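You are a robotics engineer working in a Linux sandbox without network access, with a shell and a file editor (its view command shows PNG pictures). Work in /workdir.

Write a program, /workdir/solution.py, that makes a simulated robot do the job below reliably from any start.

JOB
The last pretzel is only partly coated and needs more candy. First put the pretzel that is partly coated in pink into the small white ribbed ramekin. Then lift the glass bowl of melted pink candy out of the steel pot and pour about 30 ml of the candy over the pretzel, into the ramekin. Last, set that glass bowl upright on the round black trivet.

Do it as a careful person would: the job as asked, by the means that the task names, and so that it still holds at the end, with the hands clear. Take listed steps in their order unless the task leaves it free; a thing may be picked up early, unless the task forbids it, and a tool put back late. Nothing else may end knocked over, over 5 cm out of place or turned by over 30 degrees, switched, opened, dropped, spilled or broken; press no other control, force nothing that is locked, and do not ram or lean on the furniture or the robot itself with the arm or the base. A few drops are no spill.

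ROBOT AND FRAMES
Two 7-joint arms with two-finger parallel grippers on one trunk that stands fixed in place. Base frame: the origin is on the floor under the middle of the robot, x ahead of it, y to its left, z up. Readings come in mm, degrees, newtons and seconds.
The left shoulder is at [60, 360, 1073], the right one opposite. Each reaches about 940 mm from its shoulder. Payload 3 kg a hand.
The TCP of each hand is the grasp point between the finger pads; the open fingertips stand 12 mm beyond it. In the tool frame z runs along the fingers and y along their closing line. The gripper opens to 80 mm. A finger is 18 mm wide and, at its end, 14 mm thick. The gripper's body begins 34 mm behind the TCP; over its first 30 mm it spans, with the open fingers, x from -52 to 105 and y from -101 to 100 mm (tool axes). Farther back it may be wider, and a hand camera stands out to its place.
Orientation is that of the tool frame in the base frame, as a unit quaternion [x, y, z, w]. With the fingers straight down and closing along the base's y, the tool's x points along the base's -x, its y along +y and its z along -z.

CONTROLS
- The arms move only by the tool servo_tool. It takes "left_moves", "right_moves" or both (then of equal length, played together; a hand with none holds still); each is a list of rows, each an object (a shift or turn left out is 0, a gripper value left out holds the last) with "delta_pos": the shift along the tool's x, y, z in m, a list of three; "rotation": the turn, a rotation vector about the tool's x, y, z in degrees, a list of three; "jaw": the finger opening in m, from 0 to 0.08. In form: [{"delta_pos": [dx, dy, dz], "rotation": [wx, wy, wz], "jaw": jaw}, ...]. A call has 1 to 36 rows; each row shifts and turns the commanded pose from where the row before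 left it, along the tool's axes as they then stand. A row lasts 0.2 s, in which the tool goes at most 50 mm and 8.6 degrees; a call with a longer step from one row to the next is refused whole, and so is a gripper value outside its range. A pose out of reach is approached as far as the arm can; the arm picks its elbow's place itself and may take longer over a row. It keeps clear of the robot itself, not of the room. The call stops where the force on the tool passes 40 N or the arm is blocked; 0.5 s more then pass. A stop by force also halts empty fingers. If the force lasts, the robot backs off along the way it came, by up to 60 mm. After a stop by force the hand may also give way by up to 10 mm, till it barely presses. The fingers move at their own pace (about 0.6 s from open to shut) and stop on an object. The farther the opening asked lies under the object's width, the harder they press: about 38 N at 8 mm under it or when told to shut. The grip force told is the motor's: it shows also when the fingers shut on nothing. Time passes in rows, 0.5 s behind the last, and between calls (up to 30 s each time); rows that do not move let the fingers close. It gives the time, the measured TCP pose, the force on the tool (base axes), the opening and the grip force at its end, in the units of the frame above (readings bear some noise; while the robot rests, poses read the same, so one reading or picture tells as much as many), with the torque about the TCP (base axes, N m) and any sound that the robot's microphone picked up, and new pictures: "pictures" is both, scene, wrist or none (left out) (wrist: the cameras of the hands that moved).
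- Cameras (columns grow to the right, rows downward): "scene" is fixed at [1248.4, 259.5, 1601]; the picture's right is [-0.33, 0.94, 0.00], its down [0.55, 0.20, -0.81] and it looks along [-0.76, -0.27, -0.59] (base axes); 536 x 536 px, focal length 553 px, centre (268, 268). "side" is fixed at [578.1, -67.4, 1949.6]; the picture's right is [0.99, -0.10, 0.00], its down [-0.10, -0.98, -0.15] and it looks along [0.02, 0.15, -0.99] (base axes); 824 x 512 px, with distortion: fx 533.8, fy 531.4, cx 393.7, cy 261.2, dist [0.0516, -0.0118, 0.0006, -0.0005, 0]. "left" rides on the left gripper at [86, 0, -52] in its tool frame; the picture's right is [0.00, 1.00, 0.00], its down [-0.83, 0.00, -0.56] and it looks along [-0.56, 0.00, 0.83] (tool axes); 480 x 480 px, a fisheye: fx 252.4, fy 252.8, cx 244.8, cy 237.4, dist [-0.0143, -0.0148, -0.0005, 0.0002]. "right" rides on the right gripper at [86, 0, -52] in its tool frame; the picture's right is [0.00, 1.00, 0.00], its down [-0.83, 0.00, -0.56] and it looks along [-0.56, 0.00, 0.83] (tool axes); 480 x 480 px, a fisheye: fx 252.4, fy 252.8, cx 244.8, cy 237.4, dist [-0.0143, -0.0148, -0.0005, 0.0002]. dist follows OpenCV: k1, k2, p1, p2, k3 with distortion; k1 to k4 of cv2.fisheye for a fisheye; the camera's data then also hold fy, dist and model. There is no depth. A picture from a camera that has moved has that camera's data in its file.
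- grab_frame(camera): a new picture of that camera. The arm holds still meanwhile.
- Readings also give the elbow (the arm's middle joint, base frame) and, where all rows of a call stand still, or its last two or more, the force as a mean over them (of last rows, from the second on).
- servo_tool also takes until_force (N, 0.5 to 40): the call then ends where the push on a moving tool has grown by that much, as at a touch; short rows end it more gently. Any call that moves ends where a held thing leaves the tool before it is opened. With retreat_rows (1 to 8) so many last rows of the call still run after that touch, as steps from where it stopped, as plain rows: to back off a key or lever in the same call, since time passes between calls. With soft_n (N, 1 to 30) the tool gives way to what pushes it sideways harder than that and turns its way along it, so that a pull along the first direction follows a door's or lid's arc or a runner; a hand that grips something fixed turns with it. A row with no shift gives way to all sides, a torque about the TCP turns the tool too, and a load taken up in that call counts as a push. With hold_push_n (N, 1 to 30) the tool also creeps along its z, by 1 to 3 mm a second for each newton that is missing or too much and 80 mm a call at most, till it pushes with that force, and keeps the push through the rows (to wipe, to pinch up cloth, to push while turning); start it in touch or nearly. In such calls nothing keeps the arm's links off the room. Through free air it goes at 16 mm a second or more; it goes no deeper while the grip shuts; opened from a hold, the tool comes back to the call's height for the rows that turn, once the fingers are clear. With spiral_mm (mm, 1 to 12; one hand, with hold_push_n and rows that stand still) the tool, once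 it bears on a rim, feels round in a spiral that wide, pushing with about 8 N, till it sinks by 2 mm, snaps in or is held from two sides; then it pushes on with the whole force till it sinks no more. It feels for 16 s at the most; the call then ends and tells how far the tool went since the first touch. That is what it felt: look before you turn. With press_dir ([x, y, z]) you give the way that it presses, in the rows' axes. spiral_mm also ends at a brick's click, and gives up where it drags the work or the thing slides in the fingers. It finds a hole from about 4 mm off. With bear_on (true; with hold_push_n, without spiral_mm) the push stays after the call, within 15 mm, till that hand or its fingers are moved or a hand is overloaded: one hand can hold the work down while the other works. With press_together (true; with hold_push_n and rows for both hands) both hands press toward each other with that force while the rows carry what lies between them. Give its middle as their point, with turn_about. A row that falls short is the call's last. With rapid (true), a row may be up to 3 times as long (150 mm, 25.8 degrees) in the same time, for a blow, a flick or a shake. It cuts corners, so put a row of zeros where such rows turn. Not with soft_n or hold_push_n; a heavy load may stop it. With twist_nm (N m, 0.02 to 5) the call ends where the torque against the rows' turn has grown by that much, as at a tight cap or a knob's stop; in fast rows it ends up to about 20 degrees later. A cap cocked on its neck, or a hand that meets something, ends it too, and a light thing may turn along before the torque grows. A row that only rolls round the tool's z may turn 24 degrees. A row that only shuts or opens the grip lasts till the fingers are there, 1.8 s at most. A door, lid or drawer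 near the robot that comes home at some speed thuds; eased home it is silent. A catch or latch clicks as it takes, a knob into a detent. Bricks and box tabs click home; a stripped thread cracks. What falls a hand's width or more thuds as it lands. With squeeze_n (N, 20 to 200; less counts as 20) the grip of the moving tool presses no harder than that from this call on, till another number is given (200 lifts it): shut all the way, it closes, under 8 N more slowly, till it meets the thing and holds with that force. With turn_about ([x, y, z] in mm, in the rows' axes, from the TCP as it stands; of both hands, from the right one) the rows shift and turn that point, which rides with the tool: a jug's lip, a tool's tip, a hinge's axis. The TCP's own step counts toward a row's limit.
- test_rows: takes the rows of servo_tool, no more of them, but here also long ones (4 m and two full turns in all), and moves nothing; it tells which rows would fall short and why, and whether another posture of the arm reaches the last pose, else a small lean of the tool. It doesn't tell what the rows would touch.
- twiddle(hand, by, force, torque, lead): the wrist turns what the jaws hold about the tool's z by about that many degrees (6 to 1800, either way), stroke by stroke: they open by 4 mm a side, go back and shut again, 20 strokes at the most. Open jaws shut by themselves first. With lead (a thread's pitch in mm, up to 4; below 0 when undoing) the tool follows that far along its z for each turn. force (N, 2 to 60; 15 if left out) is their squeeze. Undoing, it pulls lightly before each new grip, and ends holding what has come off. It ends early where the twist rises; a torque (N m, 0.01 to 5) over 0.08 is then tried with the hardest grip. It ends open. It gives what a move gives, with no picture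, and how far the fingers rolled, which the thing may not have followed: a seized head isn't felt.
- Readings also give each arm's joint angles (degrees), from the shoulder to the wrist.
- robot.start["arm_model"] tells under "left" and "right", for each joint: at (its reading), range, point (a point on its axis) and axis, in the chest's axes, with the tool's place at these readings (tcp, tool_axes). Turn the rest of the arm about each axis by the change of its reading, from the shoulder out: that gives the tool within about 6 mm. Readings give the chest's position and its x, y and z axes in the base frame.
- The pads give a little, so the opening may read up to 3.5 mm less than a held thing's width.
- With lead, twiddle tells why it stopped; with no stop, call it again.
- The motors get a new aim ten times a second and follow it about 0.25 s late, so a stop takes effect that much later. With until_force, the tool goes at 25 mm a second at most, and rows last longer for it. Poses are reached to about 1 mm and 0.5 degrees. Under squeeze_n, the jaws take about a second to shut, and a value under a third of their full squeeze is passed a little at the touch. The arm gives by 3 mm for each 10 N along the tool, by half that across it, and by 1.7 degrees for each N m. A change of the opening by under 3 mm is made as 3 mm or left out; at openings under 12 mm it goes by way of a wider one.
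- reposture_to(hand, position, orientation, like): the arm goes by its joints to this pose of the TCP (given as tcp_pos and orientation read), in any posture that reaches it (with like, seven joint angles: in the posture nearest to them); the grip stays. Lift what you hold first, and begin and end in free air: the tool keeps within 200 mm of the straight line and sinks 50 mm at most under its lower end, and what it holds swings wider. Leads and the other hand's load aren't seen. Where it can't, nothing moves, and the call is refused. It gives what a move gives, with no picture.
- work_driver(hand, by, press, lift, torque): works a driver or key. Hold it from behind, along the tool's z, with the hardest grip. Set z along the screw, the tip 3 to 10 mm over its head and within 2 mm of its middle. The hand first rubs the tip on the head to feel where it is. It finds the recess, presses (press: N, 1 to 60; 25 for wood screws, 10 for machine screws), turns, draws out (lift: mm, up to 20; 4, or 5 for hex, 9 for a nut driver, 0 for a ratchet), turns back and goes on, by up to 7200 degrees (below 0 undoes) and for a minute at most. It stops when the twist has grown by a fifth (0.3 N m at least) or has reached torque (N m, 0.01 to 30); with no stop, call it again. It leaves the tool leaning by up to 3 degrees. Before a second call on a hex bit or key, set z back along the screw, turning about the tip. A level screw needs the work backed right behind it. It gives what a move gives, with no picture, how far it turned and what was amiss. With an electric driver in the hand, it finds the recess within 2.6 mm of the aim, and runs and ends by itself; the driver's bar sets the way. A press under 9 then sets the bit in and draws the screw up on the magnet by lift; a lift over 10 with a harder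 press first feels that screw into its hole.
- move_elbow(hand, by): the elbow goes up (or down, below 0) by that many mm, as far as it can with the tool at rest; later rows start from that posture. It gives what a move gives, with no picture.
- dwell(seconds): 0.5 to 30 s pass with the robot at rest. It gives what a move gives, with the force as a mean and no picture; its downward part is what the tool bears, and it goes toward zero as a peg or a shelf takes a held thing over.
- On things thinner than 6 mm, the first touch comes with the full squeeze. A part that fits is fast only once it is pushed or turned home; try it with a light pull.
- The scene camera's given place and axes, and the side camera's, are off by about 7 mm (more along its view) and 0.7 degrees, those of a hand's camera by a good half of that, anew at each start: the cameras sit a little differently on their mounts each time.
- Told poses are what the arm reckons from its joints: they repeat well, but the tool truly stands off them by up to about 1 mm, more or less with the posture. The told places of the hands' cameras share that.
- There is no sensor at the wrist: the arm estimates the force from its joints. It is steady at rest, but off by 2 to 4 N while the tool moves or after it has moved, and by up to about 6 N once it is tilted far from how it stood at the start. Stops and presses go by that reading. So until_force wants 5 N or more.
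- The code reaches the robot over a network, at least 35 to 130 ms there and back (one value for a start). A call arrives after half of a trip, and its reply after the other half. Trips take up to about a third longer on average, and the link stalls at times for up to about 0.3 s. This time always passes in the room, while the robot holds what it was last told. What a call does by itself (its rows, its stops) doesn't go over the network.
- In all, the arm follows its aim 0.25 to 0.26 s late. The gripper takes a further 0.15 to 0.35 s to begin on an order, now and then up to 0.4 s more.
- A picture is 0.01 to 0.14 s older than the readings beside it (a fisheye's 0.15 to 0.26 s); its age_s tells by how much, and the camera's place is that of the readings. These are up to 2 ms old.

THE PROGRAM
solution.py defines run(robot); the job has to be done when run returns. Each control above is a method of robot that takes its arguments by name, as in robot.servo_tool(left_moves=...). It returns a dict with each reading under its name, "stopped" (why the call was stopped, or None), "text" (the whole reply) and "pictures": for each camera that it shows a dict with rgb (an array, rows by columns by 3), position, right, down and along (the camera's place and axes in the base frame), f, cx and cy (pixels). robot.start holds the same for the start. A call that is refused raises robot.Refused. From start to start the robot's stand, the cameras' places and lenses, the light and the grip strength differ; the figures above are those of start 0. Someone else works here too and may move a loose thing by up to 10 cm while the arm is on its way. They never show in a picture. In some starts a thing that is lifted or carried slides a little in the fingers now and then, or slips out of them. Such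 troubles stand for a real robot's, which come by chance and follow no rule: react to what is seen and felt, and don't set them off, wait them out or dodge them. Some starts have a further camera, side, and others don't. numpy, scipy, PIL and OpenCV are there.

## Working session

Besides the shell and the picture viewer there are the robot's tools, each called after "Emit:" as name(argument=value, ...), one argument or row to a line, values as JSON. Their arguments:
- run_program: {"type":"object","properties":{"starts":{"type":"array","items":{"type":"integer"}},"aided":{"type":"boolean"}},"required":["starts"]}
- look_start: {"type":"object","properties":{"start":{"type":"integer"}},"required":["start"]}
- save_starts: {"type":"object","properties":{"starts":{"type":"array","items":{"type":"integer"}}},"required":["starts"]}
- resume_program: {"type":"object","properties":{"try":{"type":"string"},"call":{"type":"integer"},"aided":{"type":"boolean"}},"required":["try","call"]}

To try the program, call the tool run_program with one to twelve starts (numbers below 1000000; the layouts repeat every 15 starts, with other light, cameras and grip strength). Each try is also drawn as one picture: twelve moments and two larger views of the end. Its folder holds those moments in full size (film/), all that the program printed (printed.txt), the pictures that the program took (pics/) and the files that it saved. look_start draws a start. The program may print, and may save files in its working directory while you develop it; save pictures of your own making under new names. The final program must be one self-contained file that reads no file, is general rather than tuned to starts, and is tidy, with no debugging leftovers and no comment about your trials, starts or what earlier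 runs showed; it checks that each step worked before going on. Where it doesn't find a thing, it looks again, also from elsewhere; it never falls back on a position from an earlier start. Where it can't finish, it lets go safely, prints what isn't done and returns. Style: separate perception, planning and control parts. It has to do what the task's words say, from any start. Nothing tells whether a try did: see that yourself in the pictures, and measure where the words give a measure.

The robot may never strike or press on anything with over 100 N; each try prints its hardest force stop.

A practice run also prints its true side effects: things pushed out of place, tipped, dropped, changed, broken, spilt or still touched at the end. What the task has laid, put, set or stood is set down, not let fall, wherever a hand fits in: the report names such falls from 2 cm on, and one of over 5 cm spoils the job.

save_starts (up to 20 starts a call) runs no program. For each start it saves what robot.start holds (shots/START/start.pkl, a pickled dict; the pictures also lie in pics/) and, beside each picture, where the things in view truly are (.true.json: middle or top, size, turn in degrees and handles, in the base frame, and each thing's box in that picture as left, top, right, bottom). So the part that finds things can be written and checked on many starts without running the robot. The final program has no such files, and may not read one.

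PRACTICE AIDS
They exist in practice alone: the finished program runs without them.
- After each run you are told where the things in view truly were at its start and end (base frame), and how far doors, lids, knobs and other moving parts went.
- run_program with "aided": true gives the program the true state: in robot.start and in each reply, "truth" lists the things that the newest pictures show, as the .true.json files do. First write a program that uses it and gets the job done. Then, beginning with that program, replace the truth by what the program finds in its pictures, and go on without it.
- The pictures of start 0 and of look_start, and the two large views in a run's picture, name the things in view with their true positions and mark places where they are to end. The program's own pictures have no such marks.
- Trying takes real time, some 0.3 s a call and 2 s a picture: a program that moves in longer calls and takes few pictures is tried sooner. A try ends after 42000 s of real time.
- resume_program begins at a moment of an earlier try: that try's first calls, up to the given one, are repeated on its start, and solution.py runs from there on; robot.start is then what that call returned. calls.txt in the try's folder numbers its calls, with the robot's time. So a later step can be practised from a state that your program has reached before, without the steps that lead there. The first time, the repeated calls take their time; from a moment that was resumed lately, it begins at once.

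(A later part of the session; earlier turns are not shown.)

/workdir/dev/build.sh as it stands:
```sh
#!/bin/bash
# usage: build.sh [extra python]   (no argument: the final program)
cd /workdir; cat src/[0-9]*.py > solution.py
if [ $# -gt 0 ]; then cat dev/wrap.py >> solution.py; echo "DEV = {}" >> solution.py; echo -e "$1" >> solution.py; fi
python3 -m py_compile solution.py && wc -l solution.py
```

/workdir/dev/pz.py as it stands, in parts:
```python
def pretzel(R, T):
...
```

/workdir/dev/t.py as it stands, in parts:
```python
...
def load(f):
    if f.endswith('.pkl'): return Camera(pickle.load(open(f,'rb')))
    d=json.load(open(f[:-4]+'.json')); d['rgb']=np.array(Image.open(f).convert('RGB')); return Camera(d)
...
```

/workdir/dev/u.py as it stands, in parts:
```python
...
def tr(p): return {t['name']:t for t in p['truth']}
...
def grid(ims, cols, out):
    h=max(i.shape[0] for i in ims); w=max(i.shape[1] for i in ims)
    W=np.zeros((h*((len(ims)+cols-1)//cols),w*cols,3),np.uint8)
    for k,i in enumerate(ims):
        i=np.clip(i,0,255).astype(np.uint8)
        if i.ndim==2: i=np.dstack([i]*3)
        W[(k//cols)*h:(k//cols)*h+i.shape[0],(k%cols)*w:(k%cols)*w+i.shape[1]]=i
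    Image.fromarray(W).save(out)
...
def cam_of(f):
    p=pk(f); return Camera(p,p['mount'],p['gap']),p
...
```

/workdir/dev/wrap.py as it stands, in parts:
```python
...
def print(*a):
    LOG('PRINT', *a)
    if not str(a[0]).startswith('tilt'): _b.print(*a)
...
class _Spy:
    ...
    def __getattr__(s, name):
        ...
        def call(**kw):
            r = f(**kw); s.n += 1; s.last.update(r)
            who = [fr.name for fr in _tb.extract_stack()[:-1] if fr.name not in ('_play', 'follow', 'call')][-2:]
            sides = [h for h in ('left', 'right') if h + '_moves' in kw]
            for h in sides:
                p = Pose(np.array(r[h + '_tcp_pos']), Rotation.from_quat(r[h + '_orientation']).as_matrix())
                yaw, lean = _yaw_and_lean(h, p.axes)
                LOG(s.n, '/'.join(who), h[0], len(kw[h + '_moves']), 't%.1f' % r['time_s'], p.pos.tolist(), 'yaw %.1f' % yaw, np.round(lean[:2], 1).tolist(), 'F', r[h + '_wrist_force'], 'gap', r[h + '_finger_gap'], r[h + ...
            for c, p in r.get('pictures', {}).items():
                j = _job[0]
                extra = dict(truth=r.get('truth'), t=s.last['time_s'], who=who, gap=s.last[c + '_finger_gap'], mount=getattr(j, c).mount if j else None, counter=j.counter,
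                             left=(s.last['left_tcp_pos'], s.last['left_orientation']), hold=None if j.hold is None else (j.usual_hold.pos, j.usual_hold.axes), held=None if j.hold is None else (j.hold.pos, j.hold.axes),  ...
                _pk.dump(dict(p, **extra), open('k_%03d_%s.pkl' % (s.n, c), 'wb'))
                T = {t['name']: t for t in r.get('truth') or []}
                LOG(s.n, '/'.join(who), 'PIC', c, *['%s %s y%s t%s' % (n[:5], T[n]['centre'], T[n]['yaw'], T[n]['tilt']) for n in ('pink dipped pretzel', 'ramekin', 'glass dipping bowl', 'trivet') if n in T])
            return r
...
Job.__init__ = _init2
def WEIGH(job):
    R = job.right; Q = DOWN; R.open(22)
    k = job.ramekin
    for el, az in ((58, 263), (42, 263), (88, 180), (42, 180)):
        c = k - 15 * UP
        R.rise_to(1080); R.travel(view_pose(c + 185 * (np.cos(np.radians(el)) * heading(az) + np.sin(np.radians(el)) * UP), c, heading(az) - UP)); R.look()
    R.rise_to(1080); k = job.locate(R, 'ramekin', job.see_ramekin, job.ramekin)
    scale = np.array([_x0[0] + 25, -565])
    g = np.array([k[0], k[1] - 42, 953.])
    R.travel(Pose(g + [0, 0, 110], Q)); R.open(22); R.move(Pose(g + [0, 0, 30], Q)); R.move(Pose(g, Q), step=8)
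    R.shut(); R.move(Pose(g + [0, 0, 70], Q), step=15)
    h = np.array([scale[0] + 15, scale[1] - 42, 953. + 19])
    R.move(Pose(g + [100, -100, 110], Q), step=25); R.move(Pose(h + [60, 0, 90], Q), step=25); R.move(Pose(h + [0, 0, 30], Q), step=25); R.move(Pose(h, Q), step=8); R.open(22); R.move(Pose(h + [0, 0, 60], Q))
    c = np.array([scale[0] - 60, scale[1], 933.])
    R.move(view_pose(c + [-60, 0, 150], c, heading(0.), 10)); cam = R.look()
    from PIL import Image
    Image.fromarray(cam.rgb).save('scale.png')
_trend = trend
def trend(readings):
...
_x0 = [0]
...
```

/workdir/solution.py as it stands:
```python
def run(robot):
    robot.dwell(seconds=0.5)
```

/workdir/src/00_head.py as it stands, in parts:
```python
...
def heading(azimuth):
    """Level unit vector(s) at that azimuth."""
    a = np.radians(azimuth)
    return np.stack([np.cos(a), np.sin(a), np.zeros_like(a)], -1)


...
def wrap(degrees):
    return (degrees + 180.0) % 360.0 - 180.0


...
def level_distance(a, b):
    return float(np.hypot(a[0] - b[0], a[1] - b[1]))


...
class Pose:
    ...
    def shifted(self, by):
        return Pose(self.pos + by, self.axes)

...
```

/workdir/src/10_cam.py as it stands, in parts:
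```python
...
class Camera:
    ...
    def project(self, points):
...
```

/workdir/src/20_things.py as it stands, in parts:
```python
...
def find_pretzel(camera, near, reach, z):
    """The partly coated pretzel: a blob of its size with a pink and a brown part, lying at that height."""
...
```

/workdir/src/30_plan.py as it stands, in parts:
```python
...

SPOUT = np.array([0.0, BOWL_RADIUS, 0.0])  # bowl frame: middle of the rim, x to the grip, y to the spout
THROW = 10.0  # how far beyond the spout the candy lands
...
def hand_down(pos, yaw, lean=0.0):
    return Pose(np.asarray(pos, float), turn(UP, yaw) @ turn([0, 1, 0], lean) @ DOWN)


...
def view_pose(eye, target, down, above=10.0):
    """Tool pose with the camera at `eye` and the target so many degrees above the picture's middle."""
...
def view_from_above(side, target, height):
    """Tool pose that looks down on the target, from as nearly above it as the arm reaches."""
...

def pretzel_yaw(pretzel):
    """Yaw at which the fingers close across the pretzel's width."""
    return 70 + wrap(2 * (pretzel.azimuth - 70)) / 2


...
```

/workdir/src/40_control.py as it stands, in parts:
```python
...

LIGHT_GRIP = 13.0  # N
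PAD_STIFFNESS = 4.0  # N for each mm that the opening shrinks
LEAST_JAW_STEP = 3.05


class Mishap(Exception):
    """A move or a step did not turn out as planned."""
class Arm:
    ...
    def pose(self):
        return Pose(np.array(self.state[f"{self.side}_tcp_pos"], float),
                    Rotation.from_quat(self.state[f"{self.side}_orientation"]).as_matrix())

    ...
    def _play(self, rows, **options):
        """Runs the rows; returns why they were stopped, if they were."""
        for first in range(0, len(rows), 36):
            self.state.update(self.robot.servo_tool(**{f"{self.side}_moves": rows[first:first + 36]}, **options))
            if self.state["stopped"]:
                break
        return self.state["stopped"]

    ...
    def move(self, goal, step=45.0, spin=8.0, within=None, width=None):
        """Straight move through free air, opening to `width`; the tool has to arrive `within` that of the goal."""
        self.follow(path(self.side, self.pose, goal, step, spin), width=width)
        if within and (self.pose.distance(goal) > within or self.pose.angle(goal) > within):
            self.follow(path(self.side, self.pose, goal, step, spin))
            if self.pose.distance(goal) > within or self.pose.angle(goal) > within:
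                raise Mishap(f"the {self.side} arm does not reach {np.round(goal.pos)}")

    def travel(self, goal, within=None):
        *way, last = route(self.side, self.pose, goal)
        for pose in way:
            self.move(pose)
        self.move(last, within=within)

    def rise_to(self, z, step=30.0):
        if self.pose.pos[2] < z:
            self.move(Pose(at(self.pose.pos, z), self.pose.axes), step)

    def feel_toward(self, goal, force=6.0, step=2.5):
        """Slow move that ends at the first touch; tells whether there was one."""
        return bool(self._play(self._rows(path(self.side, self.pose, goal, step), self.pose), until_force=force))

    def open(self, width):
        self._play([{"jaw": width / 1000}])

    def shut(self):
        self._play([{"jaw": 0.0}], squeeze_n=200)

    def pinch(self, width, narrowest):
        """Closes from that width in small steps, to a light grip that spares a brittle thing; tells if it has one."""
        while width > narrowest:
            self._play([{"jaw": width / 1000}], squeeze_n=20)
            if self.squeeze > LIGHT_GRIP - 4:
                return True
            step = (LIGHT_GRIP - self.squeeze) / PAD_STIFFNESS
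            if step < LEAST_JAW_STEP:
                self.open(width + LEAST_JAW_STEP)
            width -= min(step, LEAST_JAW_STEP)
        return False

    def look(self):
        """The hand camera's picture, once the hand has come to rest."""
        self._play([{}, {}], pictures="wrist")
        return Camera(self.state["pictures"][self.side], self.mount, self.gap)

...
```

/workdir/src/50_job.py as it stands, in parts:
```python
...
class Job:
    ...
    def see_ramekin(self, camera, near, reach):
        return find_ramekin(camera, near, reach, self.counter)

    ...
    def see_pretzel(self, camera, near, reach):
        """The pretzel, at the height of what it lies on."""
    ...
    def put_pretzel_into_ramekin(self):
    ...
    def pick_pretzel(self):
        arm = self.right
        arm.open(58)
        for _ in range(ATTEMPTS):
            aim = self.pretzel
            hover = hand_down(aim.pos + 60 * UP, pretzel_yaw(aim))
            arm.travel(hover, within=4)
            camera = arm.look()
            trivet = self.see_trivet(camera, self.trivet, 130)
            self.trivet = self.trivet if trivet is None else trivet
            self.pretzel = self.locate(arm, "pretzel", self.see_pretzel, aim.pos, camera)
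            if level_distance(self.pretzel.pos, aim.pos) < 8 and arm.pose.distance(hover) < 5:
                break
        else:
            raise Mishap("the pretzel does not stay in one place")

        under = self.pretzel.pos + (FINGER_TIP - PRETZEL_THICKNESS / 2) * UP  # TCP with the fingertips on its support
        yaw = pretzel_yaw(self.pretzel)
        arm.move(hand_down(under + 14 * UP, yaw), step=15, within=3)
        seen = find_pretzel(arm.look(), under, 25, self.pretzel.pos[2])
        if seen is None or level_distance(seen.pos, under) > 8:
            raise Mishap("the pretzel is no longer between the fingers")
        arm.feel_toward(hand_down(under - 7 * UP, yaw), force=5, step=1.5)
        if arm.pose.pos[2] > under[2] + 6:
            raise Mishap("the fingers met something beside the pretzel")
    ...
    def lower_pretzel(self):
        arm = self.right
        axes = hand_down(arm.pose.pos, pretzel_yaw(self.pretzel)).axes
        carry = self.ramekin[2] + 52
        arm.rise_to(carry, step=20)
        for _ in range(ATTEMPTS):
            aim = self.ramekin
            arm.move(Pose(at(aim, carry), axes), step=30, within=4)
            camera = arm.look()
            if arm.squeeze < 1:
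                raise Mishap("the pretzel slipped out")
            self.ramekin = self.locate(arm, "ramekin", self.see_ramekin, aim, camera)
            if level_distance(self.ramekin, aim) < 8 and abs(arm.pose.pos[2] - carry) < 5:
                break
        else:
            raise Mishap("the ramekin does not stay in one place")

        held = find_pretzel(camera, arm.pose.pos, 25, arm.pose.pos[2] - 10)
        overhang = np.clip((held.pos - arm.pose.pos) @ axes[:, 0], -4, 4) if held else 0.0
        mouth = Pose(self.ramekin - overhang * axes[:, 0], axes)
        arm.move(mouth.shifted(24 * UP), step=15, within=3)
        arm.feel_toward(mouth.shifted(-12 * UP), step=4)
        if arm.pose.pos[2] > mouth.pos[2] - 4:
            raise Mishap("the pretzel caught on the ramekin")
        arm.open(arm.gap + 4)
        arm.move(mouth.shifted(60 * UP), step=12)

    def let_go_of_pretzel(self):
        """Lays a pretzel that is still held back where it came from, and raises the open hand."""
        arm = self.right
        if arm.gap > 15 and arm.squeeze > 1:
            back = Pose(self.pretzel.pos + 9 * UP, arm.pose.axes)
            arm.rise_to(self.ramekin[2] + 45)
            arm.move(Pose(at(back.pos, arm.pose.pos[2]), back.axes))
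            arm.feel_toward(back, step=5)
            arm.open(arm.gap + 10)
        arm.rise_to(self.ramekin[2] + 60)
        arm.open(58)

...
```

```bash
cd /workdir; for r in runs/013_* runs/014_* runs/018_* runs/020_*; do python3 - $r <<'E'
import sys,re
r=sys.argv[1]; out=[]
for l in open(r+'/log.txt'):
    m=re.match(r'(\d+) (\S+) r \d+ t\S+ \[([^\]]+)\] yaw (\S+) .*gap (\S+) (\S+)',l)
    if not m: continue
    w=m.group(2); p=eval(m.group(3))
    if w=='pick_pretzel/feel_toward': out.append('| touch %.1f yaw %s'%(p[2],m.group(4)))
    if w in('pick_pretzel/shut','pick_pretzel/pinch') and float(m.group(6))>0.5: out.append('z%.1f xy(%.1f,%.1f) %s/%s'%(p[2],p[0],p[1],m.group(5),m.group(6)))
    if w=='lift_bowl/open': out.append('full %s'%m.group(6))
print(r[5:],*out)
E
done
```

```text
013_start20 | touch 945.5 yaw 90.6 z948.9 xy(609.7,-207.2) 29.6/18.4
013_start21 | touch 945.0 yaw 90.4 z948.2 xy(659.1,-208.4) 29.6/16.9
013_start22 | touch 945.2 yaw 90.3 z948.5 xy(558.0,-207.5) 29.8/19.5
014_start23 | touch 945.8 yaw 90.2 z949.2 xy(609.6,-208.7) 29.6/16.2 full 19.6
014_start24 | touch 945.7 yaw 91.0 z949.6 xy(659.5,-207.5) 30.2/16.1 full 26.5
014_start25 | touch 945.4 yaw 90.6 z953.5 xy(560.5,-208.6) 0.0/20.7 | touch 945.2 yaw 86.0 z948.6 xy(560.1,-205.1) 29.6/17.6 full 1.2
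014_start26 | touch 945.3 yaw 90.4 z948.8 xy(610.2,-208.1) 29.8/17.3 full 30.0
014_start27 | touch 945.1 yaw 90.6 z948.9 xy(609.1,-207.8) 30.6/17.0 full 6.4
014_start28 | touch 944.9 yaw 90.8 z948.8 xy(610.3,-208.3) 29.8/15.7 full 3.3
014_start29 | touch 945.4 yaw 91.5 z948.8 xy(609.2,-208.0) 30.6/17.1 full 9.4
014_start30 | touch 945.5 yaw 90.9 z949.1 xy(659.1,-207.2) 29.4/21.0 full 15.3
018_start24 | touch 945.5 yaw 91.8 z947.0 xy(659.2,-208.0) 31.2/10.1 | touch 945.6 yaw 91.0 z946.7 xy(658.7,-207.9) 30.8/1.4 z946.7 xy(658.7,-207.9) 28.4/4.9 full 26.5
018_start25 | touch 945.5 yaw 91.1 z946.7 xy(558.3,-208.3) 31.3/2.2 z946.6 xy(558.3,-208.3) 30.1/9.9 full 7.5
018_start28 | touch 944.7 yaw 91.1 z946.3 xy(610.6,-208.3) 32.0/5.7 full 0.0
018_start30 | touch 945.3 yaw 91.0 z947.1 xy(659.6,-208.5) 31.7/4.1 full 16.5
020_start24 | touch 945.7 yaw 91.1 z947.7 xy(659.8,-207.9) 31.2/9.8 | touch 945.5 yaw 90.3 z947.3 xy(658.6,-206.8) 30.8/0.8 z947.2 xy(658.6,-206.8) 29.0/7.8 z947.2 xy(658.6,-206.8) 28.4/5.9 z947.2 xy(658.6,-206.8) 27.6/13.9 full 27.3
020_start28 | touch 945.0 yaw 91.1 z946.4 xy(609.3,-208.1) 30.5/8.8 z946.3 xy(609.3,-208.1) 31.0/4.5 z946.3 xy(609.3,-208.1) 30.0/10.1 full 16.7
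020_start30 | touch 945.5 yaw 89.2 z947.5 xy(660.3,-206.8) 34.2/0.8 z947.5 xy(660.3,-206.8) 32.3/3.4 z947.5 xy(660.3,-206.8) 31.4/9.8 full 14.2
020_start31 | touch 945.5 yaw 90.6 z947.0 xy(559.2,-209.1) 31.9/2.1 z947.0 xy(559.2,-209.1) 30.9/6.7 z947.0 xy(559.2,-209.1) 30.2/11.0 full 18.9
```

```bash
cd /workdir; python3 - <<'E'
exec(open('dev/u.py').read())
ims=[]
for f in ('runs/020_start24/k_021_right.pkl','runs/020_start24/k_056_right.pkl','runs/020_start28/k_021_right.pkl'):
    c,p=cam_of(f); T=tr(p)['pink dipped pretzel']; 
    u=c.project(np.array(T['centre'],float)).astype(int)
    ims.append(cv2.resize(c.rgb[max(u[1]-85,0):u[1]+85,u[0]-85:u[0]+85],None,fx=2.2,fy=2.2,interpolation=cv2.INTER_CUBIC))
print(T)
grid(ims,3,'v/a.png')
E
```

```text
{'name': 'pink dipped pretzel', 'centre': [610.0, -209.0, 937.0], 'size': [48.0, 40.0, 12.0], 'yaw': -90.0, 'tilt': 0, 'foot_top_z': [931.0, 943.0]}
```

View /workdir/v/a.png

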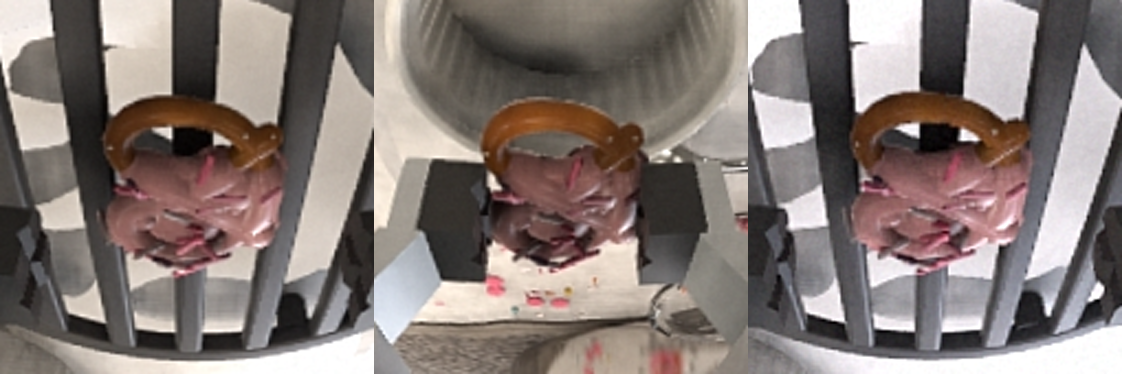

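```bash
cd /workdir; cat > dev/res.py <<'E'
# usage: python3 dev/res.py <run> <call> <experiment file>: builds solution.py that resumes with the job's state of that run
import sys, pickle, glob, subprocess, numpy as np, re
run, call, exp = sys.argv[1], int(sys.argv[2]), sys.argv[3]
st = {}
for f in sorted(glob.glob('/workdir/runs/%s/k_*.pkl' % run)):
    n = int(re.search(r'k_(\d+)_', f).group(1)); p = pickle.load(open(f, 'rb'))
    side = 'left' if f.endswith('left.pkl') else 'right'
    if p['mount'] is not None: st['mount_' + side] = p['mount'].tolist()
    if p['counter'] is not None: st['counter'] = p['counter']
    if n <= call or st.get('ramekin') is None:
        for k in ('ramekin', 'trivet', 'aim'): st[k] = None if p[k] is None else np.array(p[k]).tolist()
        for k in ('hold', 'held'): st[k] = None if p[k] is None else [x.tolist() for x in p[k]]
        st['tilt'] = float(p['tilt'])
        for k, v in (p.get('job') or {}).items(): st[k] = None if v is None else np.array(v).tolist()
extra = '''
ST = %r
def run(robot):
    robot.start.setdefault('pictures', {})
    spy = _Spy(robot); j = Job(spy); A = np.array
    j.counter = ST['counter']; j.left.mount = A(ST['mount_left']); j.right.mount = A(ST['mount_right'])
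    j.ramekin, j.trivet, j.aim, j.tilt = A(ST['ramekin']), A(ST['trivet']), A(ST['aim']), ST['tilt']
    for k in ('fill', 'candy', 'pot', 'grip_azimuth'):
        if ST.get(k) is not None: setattr(j, k, A(ST[k]) if isinstance(ST[k], list) else ST[k])
    if ST['hold']: j.usual_hold = Pose(*map(A, ST['hold'])); j.hold = Pose(*map(A, ST['held']))
    _x0[0] = 560 + 50 * round((j.trivet[0] - 560) / 50)
    try: EXP(j)
    except Exception: _b.print(_tb.format_exc()[-700:])
''' % st
subprocess.run(['/workdir/dev/build.sh', 'pass'], stdout=subprocess.DEVNULL)
open('/workdir/solution.py', 'a').write(extra + open(exp).read() + '\n' + ' '.join(sys.argv[4:]) + '\n')
subprocess.run(['python3', '-m', 'py_compile', '/workdir/solution.py'])
E
cat > dev/x1.py <<'E'
def fine(arm, w, want):
    out = []
    while w > 24:
        arm.open(w + 3.05); arm._play([{"jaw": w / 1000}], squeeze_n=20); out.append('%.1f/%.1f' % (arm.gap, arm.squeeze))
        if arm.squeeze > want: break
        w -= 1.0
    return out
def EXP(j):
    arm = j.right; rng = np.random.default_rng(1)
    for k in range(DEV['n']):
        arm.open(58)
        near = at(j.trivet, 937)
        arm.move(hand_down(near + 60 * UP, 90)); p = j.see_pretzel(arm.look(), near, 60)
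        under = p.pos + 6 * UP + np.append(rng.normal(0, 0.8, 2), 0); yaw = pretzel_yaw(p) + rng.normal(0, 1)
        arm.move(hand_down(under + 8 * UP, yaw), step=15)
        arm.feel_toward(hand_down(under - 7 * UP, yaw), force=5, step=1.5); t = arm.pose.pos[2]
        arm.move(hand_down(at(under, t + DEV['up']), yaw)); arm.open(42)
        z = arm.pose.pos[2]; o = fine(arm, 35, DEV['want']); P = arm.pose
        try:
            arm.move(P.shifted(10 * UP), step=3); r = 'held %.1f/%.1f' % (arm.gap, arm.squeeze)
        except Mishap: r = 'SLIP'
        _b.print(k, 'touch %.1f z %.1f' % (t, z), np.round(P.pos[:2] - p.pos[:2], 1), 'yaw %.0f' % yaw, *o[-3:], r)
        arm.move(P, step=3); arm.open(arm.gap + 6); arm.move(P.shifted(20 * UP))
E
python3 dev/res.py 020_start24 21 dev/x1.py "DEV.update(n=6, up=0.6, want=13)"
```

```text
(no output)
```

Emit:
resume_program(
  try="020_start24",
  call=21,
)

```text
start 24: the program ran to its end; ended at 286 s after 188 calls; force stops 0; side effects: dipped broken; picture: runs/024_start24/film.png
truly, at the start (base frame, mm): pink dipped pretzel middle [660.0, -209.0, 937.0], turned -90.0 degrees; ramekin middle [750.0, -60.0, 938.0], turned -90.0 degrees; glass dipping bowl middle [690.0, 277.0, 1038.0], turned -90.0 degrees; trivet middle [660.0, -210.0, 924.0], turned -90.0 degrees; steamer insert middle [699.0, 280.0, 1025.0], turned -79.0 degrees; small glass bowl middle [668.0, 105.0, 934.0], turned -90.0 degrees; steel pot middle [698.0, 280.0, 988.0], turned -80.0 degrees; ribbed spoon middle [681.0, 20.0, 923.0], turned -6.0 degrees; parchment sheet middle [741.0, 26.0, 917.0], its own corners [[589.0, 300.0, 915.0], [596.0, -271.0, 926.0], [890.0, -192.0, 945.0], [894.0, 300.0, 915.0]], 99%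 lying open; parchment box lid middle [883.0, -237.0, 956.0], turned to -0.0 degrees (shut 0.0, open 150.0); parchment paper box middle [883.0, -237.0, 935.0], turned -143.0 degrees; kitchen towel middle [739.0, 395.0, 917.0], its own corners [[573.0, 566.0, 917.0], [619.0, 198.0, 917.0], [903.0, 224.0, 917.0], [865.0, 588.0, 917.0]], 100% lying open
truly, at the end (base frame, mm): pink dipped pretzel middle [654.0, -189.0, 937.0], turned -93.0 degrees; ramekin middle [750.0, -60.0, 938.0], turned -90.0 degrees; glass dipping bowl middle [690.0, 277.0, 1038.0], turned -90.0 degrees; trivet middle [663.0, -203.0, 924.0], turned -89.0 degrees; steamer insert middle [699.0, 280.0, 1025.0], turned -79.0 degrees; ribbed spoon middle [681.0, 20.0, 923.0], turned -6.0 degrees; parchment box lid middle [883.0, -237.0, 956.0], turned to -0.0 degrees (shut 0.0, open 150.0); parchment sheet middle [742.0, 26.0, 917.0], its own corners [[589.0, 300.0, 915.0], [597.0, -271.0, 926.0], [890.0, -189.0, 946.0], [894.0, 300.0, 915.0]], 99% lying open; parchment paper box middle [883.0, -237.0, 935.0], turned -143.0 degrees; steel pot middle [698.0, 280.0, 988.0], turned -79.0 degrees; small glass bowl middle [668.0, 105.0, 934.0], turned -90.0 degrees; fourth island drawer middle [783.0, -422.0, 778.0], slid to 0.0 (shut 0.0, open 420.0); third island drawer middle [783.0, 69.0, 778.0], slid to 0.0 (shut 0.0, open 420.0); kitchen towel middle [739.0, 395.0, 917.0], its own corners [[573.0, 566.0, 917.0], [619.0, 198.0, 917.0], [903.0, 224.0, 917.0], [865.0, 588.0, 917.0]], 100% lying open; dial middle [920.0, -430.0, 963.0], turned to 0.0 degrees (shut 0.0, open 355.0); kitchen timer middle [920.0, -430.0, 932.0], turned -105.0 degrees
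truly, parts that move: parchment box lid turns from 0 (shut) to 150 (open) degrees: -0 at the start, -0 to -0 on the way, -0 at the end; dial turns from 0 (shut) to 355 (open) degrees: 0 at the start, 0 to 0 on the way, 0 at the end; fourth island drawer slides from 0 (shut) to 420 (open) mm: 0 at the start, 0 to 0 on the way, 0 at the end; third island drawer slides from 0 (shut) to 420 (open) mm: 0 at the start, 0 to 0 on the way, 0 at the end
0 touch 945.6 z 945.6 [0.6 1. ] yaw 91 28.8/8.4 28.4/12.6 27.0/7.0 held 27.0/7.5
1 touch 945.6 z 945.9 [-1.3  1.3] yaw 90 31.0/0.1 30.0/0.7 26.8/26.5 held 26.4/24.9
2 touch 945.6 z 945.8 [-0.4  0.6] yaw 91 27.0/2.2 26.8/2.2 26.4/5.1 held 26.4/4.5
3 touch 945.5 z 945.6 [ 0.1 -0.1] yaw 90 26.8/1.4 26.6/2.9 26.2/4.4 held 26.2/3.7
4 touch 945.4 z 945.5 [-0.7 -0.4] yaw 87 28.4/0.1 27.4/0.3 24.4/27.1 held 24.4/26.8
5 touch 945.6 z 946.2 [ 0.6 -0.2] yaw 87 27.0/0.1 26.4/1.3 25.4/3.1 held 25.6/3.9
```

```bash
cd /workdir; cat > dev/x1.py <<'E'
def T(j):
    j.right.look(); return {t['name']: t for t in j.right.state['truth']}['pink dipped pretzel']
def EXP(j):
    arm = j.right; touch = 945.6
    for off in DEV['offs']:
        arm.open(52); t = T(j); c = np.array(t['centre'], float); yaw = t['yaw'] + 180
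        g = at(c + off * heading(yaw), touch + DEV['up'])
        arm.move(hand_down(g + 8 * UP, yaw), step=15); arm.move(hand_down(g, yaw), step=3); arm.move(hand_down(g, yaw)); o = []
        for w in np.arange(DEV['w0'], 18, -3.05):
            arm._play([{"jaw": w / 1000}], squeeze_n=20)
            if arm.squeeze > 0.4: o.append('%.1f/%.1f' % (arm.gap, arm.squeeze))
            if arm.squeeze > 14: break
        P = arm.pose; t2 = T(j)
        try:
            arm.move(P.shifted(10 * UP), step=3); r = 'held %.1f/%.1f' % (arm.gap, arm.squeeze)
        except Mishap: r = 'SLIP'
        t3 = T(j)
        _b.print(off, np.round(P.pos - c, 1), *o, 'moved', np.array(t2['centre']) - c, t2['yaw'] - t['yaw'], t2['tilt'], r, np.array(t3['centre']) - c, t3['tilt'])
        arm.move(P, step=3); arm.open(arm.gap + 8); arm.move(P.shifted(14 * UP))
E
python3 dev/res.py 020_start24 21 dev/x1.py "DEV.update(offs=[-15,-11,-7,-4,-1,2,5,9], up=1.3, w0=42)"
```

```text
(no output)
```

Emit:
resume_program(
  try="020_start24",
  call=21,
  aided=true,
)

```text
start 24: the program ran to its end; ended at 225 s after 142 calls; force stops 0; side effects: dipped broken; picture: runs/025_start24/film.png
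truly, at the start (base frame, mm): pink dipped pretzel middle [660.0, -209.0, 937.0], turned -90.0 degrees; ramekin middle [750.0, -60.0, 938.0], turned -90.0 degrees; glass dipping bowl middle [690.0, 277.0, 1038.0], turned -90.0 degrees; trivet middle [660.0, -210.0, 924.0], turned -90.0 degrees; steamer insert middle [699.0, 280.0, 1025.0], turned -79.0 degrees; small glass bowl middle [668.0, 105.0, 934.0], turned -90.0 degrees; steel pot middle [698.0, 280.0, 988.0], turned -80.0 degrees; ribbed spoon middle [681.0, 20.0, 923.0], turned -6.0 degrees; parchment sheet middle [741.0, 26.0, 917.0], its own corners [[589.0, 300.0, 915.0], [596.0, -271.0, 926.0], [890.0, -192.0, 945.0], [894.0, 300.0, 915.0]], 99% lying open; parchment box lid middle [883.0, -237.0, 956.0], turned to -0.0 degrees (shut 0.0, open 150.0); parchment paper box middle [883.0, -237.0, 935.0], turned -143.0 degrees; kitchen towel middle [739.0, 395.0, 917.0], its own corners [[573.0, 566.0, 917.0], [619.0, 198.0, 917.0], [903.0, 224.0, 917.0], [865.0, 588.0, 917.0]], 100% lying open
truly, at the end (base frame, mm): pink dipped pretzel middle [658.0, -208.0, 937.0], turned -90.0 degrees; ramekin middle [750.0, -60.0, 938.0], turned -90.0 degrees; glass dipping bowl middle [690.0, 277.0, 1038.0], turned -90.0 degrees; trivet middle [660.0, -210.0, 924.0], turned -90.0 degrees; steamer insert middle [699.0, 280.0, 1025.0], turned -79.0 degrees; ribbed spoon middle [681.0, 20.0, 923.0], turned -6.0 degrees; parchment box lid middle [883.0, -237.0, 956.0], turned to -0.0 degrees (shut 0.0, open 150.0); parchment paper box middle [883.0, -237.0, 935.0], turned -143.0 degrees; parchment sheet middle [741.0, 26.0, 918.0], its own corners [[589.0, 300.0, 915.0], [596.0, -271.0, 926.0], [888.0, -188.0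, 953.0], [894.0, 300.0, 915.0]], 99% lying open; steel pot middle [698.0, 280.0, 988.0], turned -80.0 degrees; small glass bowl middle [668.0, 105.0, 934.0], turned -90.0 degrees; kitchen towel middle [739.0, 395.0, 917.0], its own corners [[573.0, 566.0, 917.0], [619.0, 198.0, 917.0], [903.0, 224.0, 917.0], [865.0, 588.0, 917.0]], 100% lying open; dial middle [920.0, -430.0, 963.0], turned to 0.0 degrees (shut 0.0, open 355.0); kitchen timer middle [920.0, -430.0, 932.0], turned -105.0 degrees; kitchen scale middle [685.0, -565.0, 924.0], turned -90.0 degrees; spoon rest middle [970.0, 0.0, 929.0], turned 0.0 degrees
truly, parts that move: parchment box lid turns from 0 (shut) to 150 (open) degrees: -0 at the start, -0 to -0 on the way, -0 at the end; dial turns from 0 (shut) to 355 (open) degrees: 0 at the start, 0 to 0 on the way, 0 at the end
-15 [  0.3 -14.9  10.1] 30.8/6.3 30.0/13.1 28.2/17.5 moved [0. 0. 0.] 0.0 0 held 28.0/17.6 [ 0.  0. 10.] 0
-11 [  0.  -11.2   9.9] 29.2/5.0 28.8/8.8 28.0/17.9 moved [0. 0. 0.] 0.0 0 held 28.0/18.1 [ 0.  0. 10.] 0
-7 [-0.2 -6.9 10.1] 29.2/5.6 28.8/9.1 28.0/17.4 moved [0. 0. 0.] 0.0 0 held 28.0/17.4 [ 0.  0. 10.] 0
-4 [-0.8 -3.9 10.4] 28.4/2.9 27.6/5.8 27.2/14.9 moved [-1. -2.  0.] 0.0 0 held 27.2/15.9 [-1. -1. 10.] 0
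-1 [ 0.2 -1.1 10.1] 30.0/0.5 28.4/7.2 27.4/18.1 moved [0. 0. 0.] 0.0 0 held 27.4/17.6 [ 0.  0. 11.] 0
2 [-0.3  1.3  8.9] 29.0/3.9 28.4/7.1 27.4/17.7 moved [-1.  2.  0.] 0.0 0 held 27.4/17.3 [-1.  2. 10.] 0
5 [1.1 5.3 9.9] 32.6/0.8 31.2/5.3 29.8/16.5 moved [1. 0. 0.] -1.0 0 held 29.8/16.8 [ 1.  0. 10.] 0
9 [ 0.2  9.3 10.6] 32.8/0.5 30.8/6.8 30.0/14.5 moved [ 0. -1.  0.] 1.0 0 held 30.0/13.9 [ 0. -1. 10.] 0
```

```bash
cd /workdir; python3 dev/res.py 020_start24 21 dev/x1.py "DEV.update(offs=[-8,-10,-6,-9], up=1.5, w0=42)"
```

```text
(no output)
```

Emit:
resume_program(
  try="020_start24",
  call=21,
  aided=true,
)

```text
start 24: the program ran to its end; ended at 140 s after 72 calls; force stops 0; side effects: dipped broken; picture: runs/026_start24/film.png
truly, at the start (base frame, mm): pink dipped pretzel middle [660.0, -209.0, 937.0], turned -90.0 degrees; ramekin middle [750.0, -60.0, 938.0], turned -90.0 degrees; glass dipping bowl middle [690.0, 277.0, 1038.0], turned -90.0 degrees; trivet middle [660.0, -210.0, 924.0], turned -90.0 degrees; steamer insert middle [699.0, 280.0, 1025.0], turned -79.0 degrees; small glass bowl middle [668.0, 105.0, 934.0], turned -90.0 degrees; steel pot middle [698.0, 280.0, 988.0], turned -80.0 degrees; ribbed spoon middle [681.0, 20.0, 923.0], turned -6.0 degrees; parchment sheet middle [741.0, 26.0, 917.0], its own corners [[589.0, 300.0, 915.0], [596.0, -271.0, 926.0], [890.0, -192.0, 945.0], [894.0, 300.0, 915.0]], 99% lying open; parchment box lid middle [883.0, -237.0, 956.0], turned to -0.0 degrees (shut 0.0, open 150.0); parchment paper box middle [883.0, -237.0, 935.0], turned -143.0 degrees; kitchen towel middle [739.0, 395.0, 917.0], its own corners [[573.0, 566.0, 917.0], [619.0, 198.0, 917.0], [903.0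, 224.0, 917.0], [865.0, 588.0, 917.0]], 100% lying open
truly, at the end (base frame, mm): pink dipped pretzel middle [660.0, -208.0, 937.0], turned -91.0 degrees; ramekin middle [750.0, -60.0, 938.0], turned -90.0 degrees; glass dipping bowl middle [690.0, 277.0, 1038.0], turned -90.0 degrees; trivet middle [660.0, -210.0, 924.0], turned -90.0 degrees; steamer insert middle [699.0, 280.0, 1025.0], turned -79.0 degrees; parchment box lid middle [883.0, -237.0, 956.0], turned to -0.0 degrees (shut 0.0, open 150.0); parchment paper box middle [883.0, -237.0, 935.0], turned -143.0 degrees; ribbed spoon middle [681.0, 20.0, 923.0], turned -6.0 degrees; steel pot middle [698.0, 280.0, 988.0], turned -80.0 degrees; parchment sheet middle [741.0, 26.0, 918.0], its own corners [[589.0, 300.0, 915.0], [596.0, -271.0, 926.0], [888.0, -188.0, 953.0], [894.0, 300.0, 915.0]], 99% lying open; small glass bowl middle [668.0, 105.0, 934.0], turned -90.0 degrees; dial middle [920.0, -430.0, 963.0], turned to 0.0 degrees (shut 0.0, open 355.0); kitchen timer middle [920.0, -430.0, 932.0], turned -105.0 degrees; kitchen towel middle [739.0, 395.0, 917.0], its own corners [[573.0, 566.0, 917.0], [619.0, 198.0, 917.0], [903.0, 224.0, 917.0], [865.0, 588.0, 917.0]], 100% lying open; kitchen scale middle [685.0, -565.0, 924.0], turned -90.0 degrees; spoon rest middle [970.0, 0.0, 929.0], turned 0.0 degrees
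truly, parts that move: parchment box lid turns from 0 (shut) to 150 (open) degrees: -0 at the start, -0 to -0 on the way, -0 at the end; dial turns from 0 (shut) to 355 (open) degrees: 0 at the start, 0 to 0 on the way, 0 at the end
-8 [-0.1 -7.9 10.6] 31.0/6.3 30.0/13.1 28.2/17.6 moved [0. 0. 0.] -1.0 0 held 28.0/17.6 [ 0.  0. 10.] 0
-10 [  0.  -11.   10.5] 29.2/5.6 28.8/8.7 28.0/17.6 moved [0. 0. 0.] 0.0 0 held 28.0/17.6 [ 0.  0. 10.] 0
-6 [ 0.4 -6.1 10.1] 29.2/5.2 28.8/8.2 27.8/18.0 moved [0. 0. 0.] 1.0 0 held 27.8/17.6 [ 0.  0. 10.] 0
-9 [-0.2 -8.7 10.4] 30.4/1.6 28.4/10.4 27.8/18.6 moved [0. 1. 0.] -1.0 0 held 27.8/17.7 [ 0.  0. 10.] 0
```

```bash
cd /workdir; python3 - <<'E'
import re
s=open('src/40_control.py').read()
s=s.replace('''LIGHT_GRIP = 13.0  # N
PAD_STIFFNESS = 4.0  # N for each mm that the opening shrinks
LEAST_JAW_STEP = 3.05
''','''LIGHT_GRIP = 4.0  # N
LEAST_JAW_STEP = 3.5  # the jaws make no smaller move
''')
a=s.index('    def pinch('); b=s.index('    def look(')
s=s[:a]+'''    def pinch(self, widest, narrowest):
        """Shuts a little farther each time, to a light grip that spares a brittle thing; tells if it has one."""
        self.open(widest + LEAST_JAW_STEP)
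        for width in np.arange(widest, narrowest, -1.2):
            self._play([{"jaw": width / 1000}], squeeze_n=20)
            if self.squeeze > LIGHT_GRIP:
                return True
            self.open(max(self.gap, width) + LEAST_JAW_STEP)
        return False

'''+s[b:]
open('src/40_control.py','w').write(s)

s=open('src/30_plan.py').read()
s=s.replace('''def pretzel_yaw(pretzel):
    """Yaw at which the fingers close across the pretzel's width."""
    return 70 + wrap(2 * (pretzel.azimuth - 70)) / 2
''','''def pretzel_grip(pretzel):
    """Tool pose with the fingers across the pretzel's coated half and their tips on its support."""
    place = pretzel.pos + COATED_HALF * heading(pretzel.azimuth) + (FINGER_TIP - PRETZEL_THICKNESS / 2) * UP
    return hand_down(place, 70 + wrap(2 * (pretzel.azimuth - 70)) / 2)
''')
s=s.replace('''SPOUT = np.array''','''COATED_HALF = 10.0  # from the pretzel's middle to where its sides are even
SPOUT = np.array''')
open('src/30_plan.py','w').write(s)

s=open('src/50_job.py').read()
s=s.replace('''            hover = hand_down(aim.pos + 60 * UP, pretzel_yaw(aim))
''','''            hover = pretzel_grip(aim).shifted(54 * UP)
''')
a=s.index('        under = self.pretzel.pos + (FINGER_TIP'); b=s.index('        carry = self.ramekin[2] + 52')
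s=s[:a]+'''        grip = pretzel_grip(self.pretzel)
        arm.move(grip.shifted(14 * UP), step=15, within=3)
        seen = find_pretzel(arm.look(), grip.pos, 25, self.pretzel.pos[2])
        if seen is None or level_distance(seen.pos, self.pretzel.pos) > 8:
            raise Mishap("the pretzel is no longer between the fingers")
        arm.feel_toward(grip.shifted(-7 * UP), force=5, step=1.5)
        if arm.pose.pos[2] > grip.pos[2] + 6:
            raise Mishap("the fingers met something beside the pretzel")
        arm.move(Pose(at(grip.pos, arm.pose.pos[2] + 1.5), grip.axes))
        if not arm.pinch(35, 22):
            raise Mishap("the fingers missed the pretzel")
        arm.move(arm.pose.shifted(6 * UP), step=3)
        if arm.squeeze < LIGHT_GRIP / 2:
            raise Mishap("the pretzel is loose in the fingers")

    def lower_pretzel(self):
        arm = self.right
        axes = pretzel_grip(self.pretzel).axes
'''+s[b:]
s=s.replace('''        held = find_pretzel(camera, arm.pose.pos, 25, arm.pose.pos[2] - 10)
        overhang = np.clip((held.pos - arm.pose.pos) @ axes[:, 0], -4, 4) if held else 0.0
        mouth = Pose(self.ramekin - overhang * axes[:, 0], axes)
''','''        mouth = Pose(self.ramekin + 0.4 * COATED_HALF * heading(self.pretzel.azimuth), axes)
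''')
s=s.replace('''            back = Pose(self.pretzel.pos + 9 * UP, arm.pose.axes)
            arm.rise_to(self.ramekin[2] + 45)
            arm.move(Pose(at(back.pos, arm.pose.pos[2]), back.axes))
''','''            back = pretzel_grip(self.pretzel).shifted(2 * UP)
            if level_distance(arm.pose.pos, back.pos) > 10:
                arm.rise_to(self.ramekin[2] + 45)
                arm.move(Pose(at(back.pos, arm.pose.pos[2]), back.axes))
''')
open('src/50_job.py','w').write(s)
E
grep -n pretzel_yaw src/* 
cat > dev/x1.py <<'E'
def EXP(j):
    arm = j.right; near = at(j.trivet, 937)
    arm.move(hand_down(near + 60 * UP, 90)); j.pretzel = j.see_pretzel(arm.look(), near, 60)
    for k in range(DEV['n']):
        try: j.pick_pretzel(); _b.print(k, np.round(arm.pose.pos, 1), arm.gap, arm.squeeze)
        except Mishap as m: _b.print(k, m)
        j.let_go_of_pretzel()
    j.put_pretzel_into_ramekin()
E
python3 dev/res.py 020_start24 21 dev/x1.py "DEV.update(n=4)"
```

```text
(no output)
```

Emit:
resume_program(
  try="020_start24",
  call=21,
  aided=true,
)

```text
start 24: the program ran to its end; ended at 179 s after 93 calls; force stops 0; side effects: none; picture: runs/027_start24/film.png
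truly, at the start (base frame, mm): pink dipped pretzel middle [660.0, -209.0, 937.0], turned -90.0 degrees; ramekin middle [750.0, -60.0, 938.0], turned -90.0 degrees; glass dipping bowl middle [690.0, 277.0, 1038.0], turned -90.0 degrees; trivet middle [660.0, -210.0, 924.0], turned -90.0 degrees; steamer insert middle [699.0, 280.0, 1025.0], turned -79.0 degrees; small glass bowl middle [668.0, 105.0, 934.0], turned -90.0 degrees; steel pot middle [698.0, 280.0, 988.0], turned -80.0 degrees; ribbed spoon middle [681.0, 20.0, 923.0], turned -6.0 degrees; parchment sheet middle [741.0, 26.0, 917.0], its own corners [[589.0, 300.0, 915.0], [596.0, -271.0, 926.0], [890.0, -192.0, 945.0], [894.0, 300.0, 915.0]], 99% lying open; parchment box lid middle [883.0, -237.0, 956.0], turned to -0.0 degrees (shut 0.0, open 150.0); parchment paper box middle [883.0, -237.0, 935.0], turned -143.0 degrees; kitchen towel middle [739.0, 395.0, 917.0], its own corners [[573.0, 566.0, 917.0], [619.0, 198.0, 917.0], [903.0, 224.0, 917.0], [865.0, 588.0, 917.0]], 100% lying open
truly, at the end (base frame, mm): pink dipped pretzel middle [750.0, -66.0, 928.0], turned -85.0 degrees; ramekin middle [750.0, -58.0, 938.0], turned -91.0 degrees; glass dipping bowl middle [690.0, 277.0, 1038.0], turned -90.0 degrees; trivet middle [661.0, -208.0, 924.0], turned -90.0 degrees; ribbed spoon middle [681.0, 20.0, 923.0], turned -6.0 degrees; parchment sheet middle [741.0, 26.0, 917.0], its own corners [[589.0, 300.0, 915.0], [596.0, -271.0, 926.0], [888.0, -188.0, 951.0], [894.0, 300.0, 915.0]], 99% lying open; steamer insert middle [699.0, 280.0, 1025.0], turned -79.0 degrees; small glass bowl middle [668.0, 105.0, 934.0], turned -90.0 degrees; steel pot middle [698.0, 280.0, 988.0], turned -80.0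 degrees; parchment box lid middle [883.0, -237.0, 956.0], turned to -0.0 degrees (shut 0.0, open 150.0); parchment paper box middle [883.0, -237.0, 935.0], turned -143.0 degrees; spoon rest middle [970.0, 0.0, 929.0], turned 0.0 degrees; kitchen towel middle [739.0, 395.0, 917.0], its own corners [[573.0, 566.0, 917.0], [619.0, 198.0, 917.0], [903.0, 224.0, 917.0], [865.0, 588.0, 917.0]], 100% lying open; candy-coated spoon middle [968.0, -7.0, 934.0], turned 1.0 degrees; dial middle [920.0, -430.0, 963.0], turned to 0.0 degrees (shut 0.0, open 355.0)
truly, parts that move: parchment box lid turns from 0 (shut) to 150 (open) degrees: -0 at the start, -0 to -0 on the way, -0 at the end; dial turns from 0 (shut) to 355 (open) degrees: 0 at the start, 0 to 0 on the way, 0 at the end
0 [ 658.9 -197.3  952.9] 33.0 5.5
1 [ 657.6 -197.   952.9] 33.2 4.9
2 [ 657.6 -195.6  952.8] 33.2 5.4
3 [ 656.2 -196.8  953.2] 33.2 4.4
```

```bash
cd /workdir; R=$(ls -d runs/* | tail -1); grep -E "pick_pretzel/pinch" $R/log.txt | awk '{printf "%s/%s ", $(NF-3),$(NF-2)}'; echo; grep -E "lower_pretzel|locate/look" $R/log.txt | tail -8 | sed 's/, /,/g; s/\.0\b//g' | cut -c1-160
```

```text
35.0/0.0 33.0/5.3 35.0/0.1 33.2/5.7 35.2/0.1 33.2/5.7 34.8/0.5 34.2/2.2 33.2/4.3 34.6/0.8 34.0/1.6 33.2/4.2 
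85 lower_pretzel/look r 2 t165.5 [751.4,-59.3,1011.1] yaw 94.5 [0.3,-0] F [-2,-0.6,-1.9] gap 33.2 4 spare 17 
85 lower_pretzel/look PIC right pink  [752,-70,1001] y-85 t0 ramek [750,-60,938] y-90 t0 glass [690,277,1038] y-90 t0 trive [661,-208,924] y-90 t0
86 lower_pretzel/move r 4 t167.1 [749.6,-55.3,985.4] yaw 94.9 [-0.2,-0.2] F [0.5,1.3,-1.3] gap 33.2 4.5 spare 24 
87 lower_pretzel/feel_toward r 12 t170 [749.8,-55.5,947.9] yaw 94.5 [0.3,-0] F [-0.4,-0.3,0.2] gap 33.2 4.7 spare 28 
88 lower_pretzel/open r 1 t171.3 [749.9,-55.6,948.3] yaw 94.5 [0.2,-0] F [0.2,-0.6,0.5] gap 36.2 0 spare 28 
89 lower_pretzel/move r 9 t173.6 [748.7,-54.5,1021] yaw 94.9 [0.2,-0] F [0.1,0.5,-1.4] gap 37.2 0.2 spare 16 
92 locate/look r 2 t179.3 [692.2,-59.4,1076.5] yaw 180 [0.2,24.5] F [0.6,-0.2,-0.1] gap 37.2 0 spare 135 
92 locate/look PIC right pink  [750,-66,928] y-85 t0 ramek [750,-58,938] y-91 t0 glass [690,277,1038] y-90 t0 trive [661,-208,924] y-90 t0
```

```bash
cd /workdir; sed -i 's/^COATED_HALF = 10.0/COATED_HALF = 8.0/' src/30_plan.py; sed -i 's/arm.open(arm.gap + 4)/arm.open(arm.gap + LEAST_JAW_STEP)/; s/arm.pinch(35, 22)/arm.pinch(36, 22)/' src/50_job.py
python3 - <<'E'
s=open('dev/wrap.py').read()
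a=s.index('def WEIGH'); b=s.index('_trend = trend')
s=s[:a]+'''def WEIGH(job):
    R = job.right; Q = DOWN; R.open(22)
    R.rise_to(1130); R.travel(view_from_above('right', at(job.ramekin, 945), 215)); k = job.see_ramekin(R.look(), job.ramekin, 60)
    if k is None: k = job.ramekin
    scale = np.array([_x0[0] + 25, -565])
    g = np.array([k[0], k[1] + 42, 953.])
    R.rise_to(1130); R.travel(Pose(g + [0, 0, 160], Q)); R.move(Pose(g + [0, 0, 30], Q)); R.move(Pose(g, Q), step=8)
    R.shut(); R.move(Pose(g + [0, 0, 130], Q), step=15)
    h = np.array([scale[0] + 15, scale[1] + 42, 953. + 19])
    R.move(Pose(h + [0, 0, 111], Q), step=25); R.move(Pose(h + [0, 0, 30], Q), step=25); R.feel_toward(Pose(h - [0, 0, 3], Q), force=8, step=4); R.open(22); R.move(Pose(h + [0, 0, 90], Q))
    c = np.array([scale[0] - 60, scale[1], 933.])
    R.move(view_pose(c + [-60, 0, 150], c, heading(0.), 10)); cam = R.look()
    from PIL import Image
    Image.fromarray(cam.rgb).save('scale.png')
'''+s[b:]
s=s.replace("tilt=j.tilt, trivet=j.trivet)","tilt=j.tilt, trivet=j.trivet, job=dict(fill=j.fill, candy=j.candy, pot=j.pot, grip_azimuth=j.grip_azimuth))")
open('dev/wrap.py','w').write(s)
E
echo 'def EXP(j): WEIGH(j)' > dev/xw.py
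for s in 24 28 30 31; do grep -n -B1 -A1 "^JOB" runs/020_start$s/log.txt | cut -c1-100; done; python3 dev/res.py 020_start24 9999 dev/xw.py
```

```text
287-210 clear_hands/move r 2 t261.0 [479.6, -360.0, 1183.6] yaw -79.1 [0.2, -0.0] F [1.0, -0.2, -0.8
288:JOB 914.8048552946026 [ 0.32813814 -0.0202879  -4.01506028  0.25180761 -0.0691898   0.24170642] 
289-211 WEIGH/open r 1 t262.2 [479.6, -360.0, 1183.6] yaw -79.1 [0.2, -0.0] F [0.9, -0.2, -0.7] gap 
257-186 clear_hands/move r 2 t234.8 [479.9, -359.9, 1183.4] yaw -79.1 [0.1, 0.2] F [-0.5, 0.4, -0.6]
258:JOB 916.1146880316583 [ 1.0332257  -2.71030771 -0.07390725  0.12503846  0.25797557  0.27820336] 
259-187 WEIGH/open r 1 t236.0 [480.0, -359.9, 1183.3] yaw -79.1 [-0.2, -0.1] F [-0.5, 1.3, -0.4] gap
279-200 clear_hands/move r 2 t258.6 [480.1, -360.2, 1182.5] yaw -79.0 [-0.1, 0.2] F [0.5, 1.1, -1.4]
280:JOB 916.0828556609797 [ 0.26474504  3.78431541 -2.95141311  0.19171828 -0.13228431  0.37886527] 
281-201 WEIGH/open r 1 t259.8 [480.0, -360.2, 1182.6] yaw -79.0 [-0.1, 0.2] F [0.5, 1.2, -1.3] gap 2
254-184 clear_hands/move r 2 t228.7 [479.9, -360.3, 1182.8] yaw -79.0 [0.2, 0.3] F [0.0, -0.1, 0.0] 
255:JOB 916.8068173129282 [-0.85547231  4.38384753 -5.82903205  0.30861593  0.13593276  0.53569049] 
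256-185 WEIGH/open r 1 t229.8 [479.9, -360.2, 1182.7] yaw -79.0 [0.2, 0.3] F [0.0, 0.0, -0.2] gap 22
```

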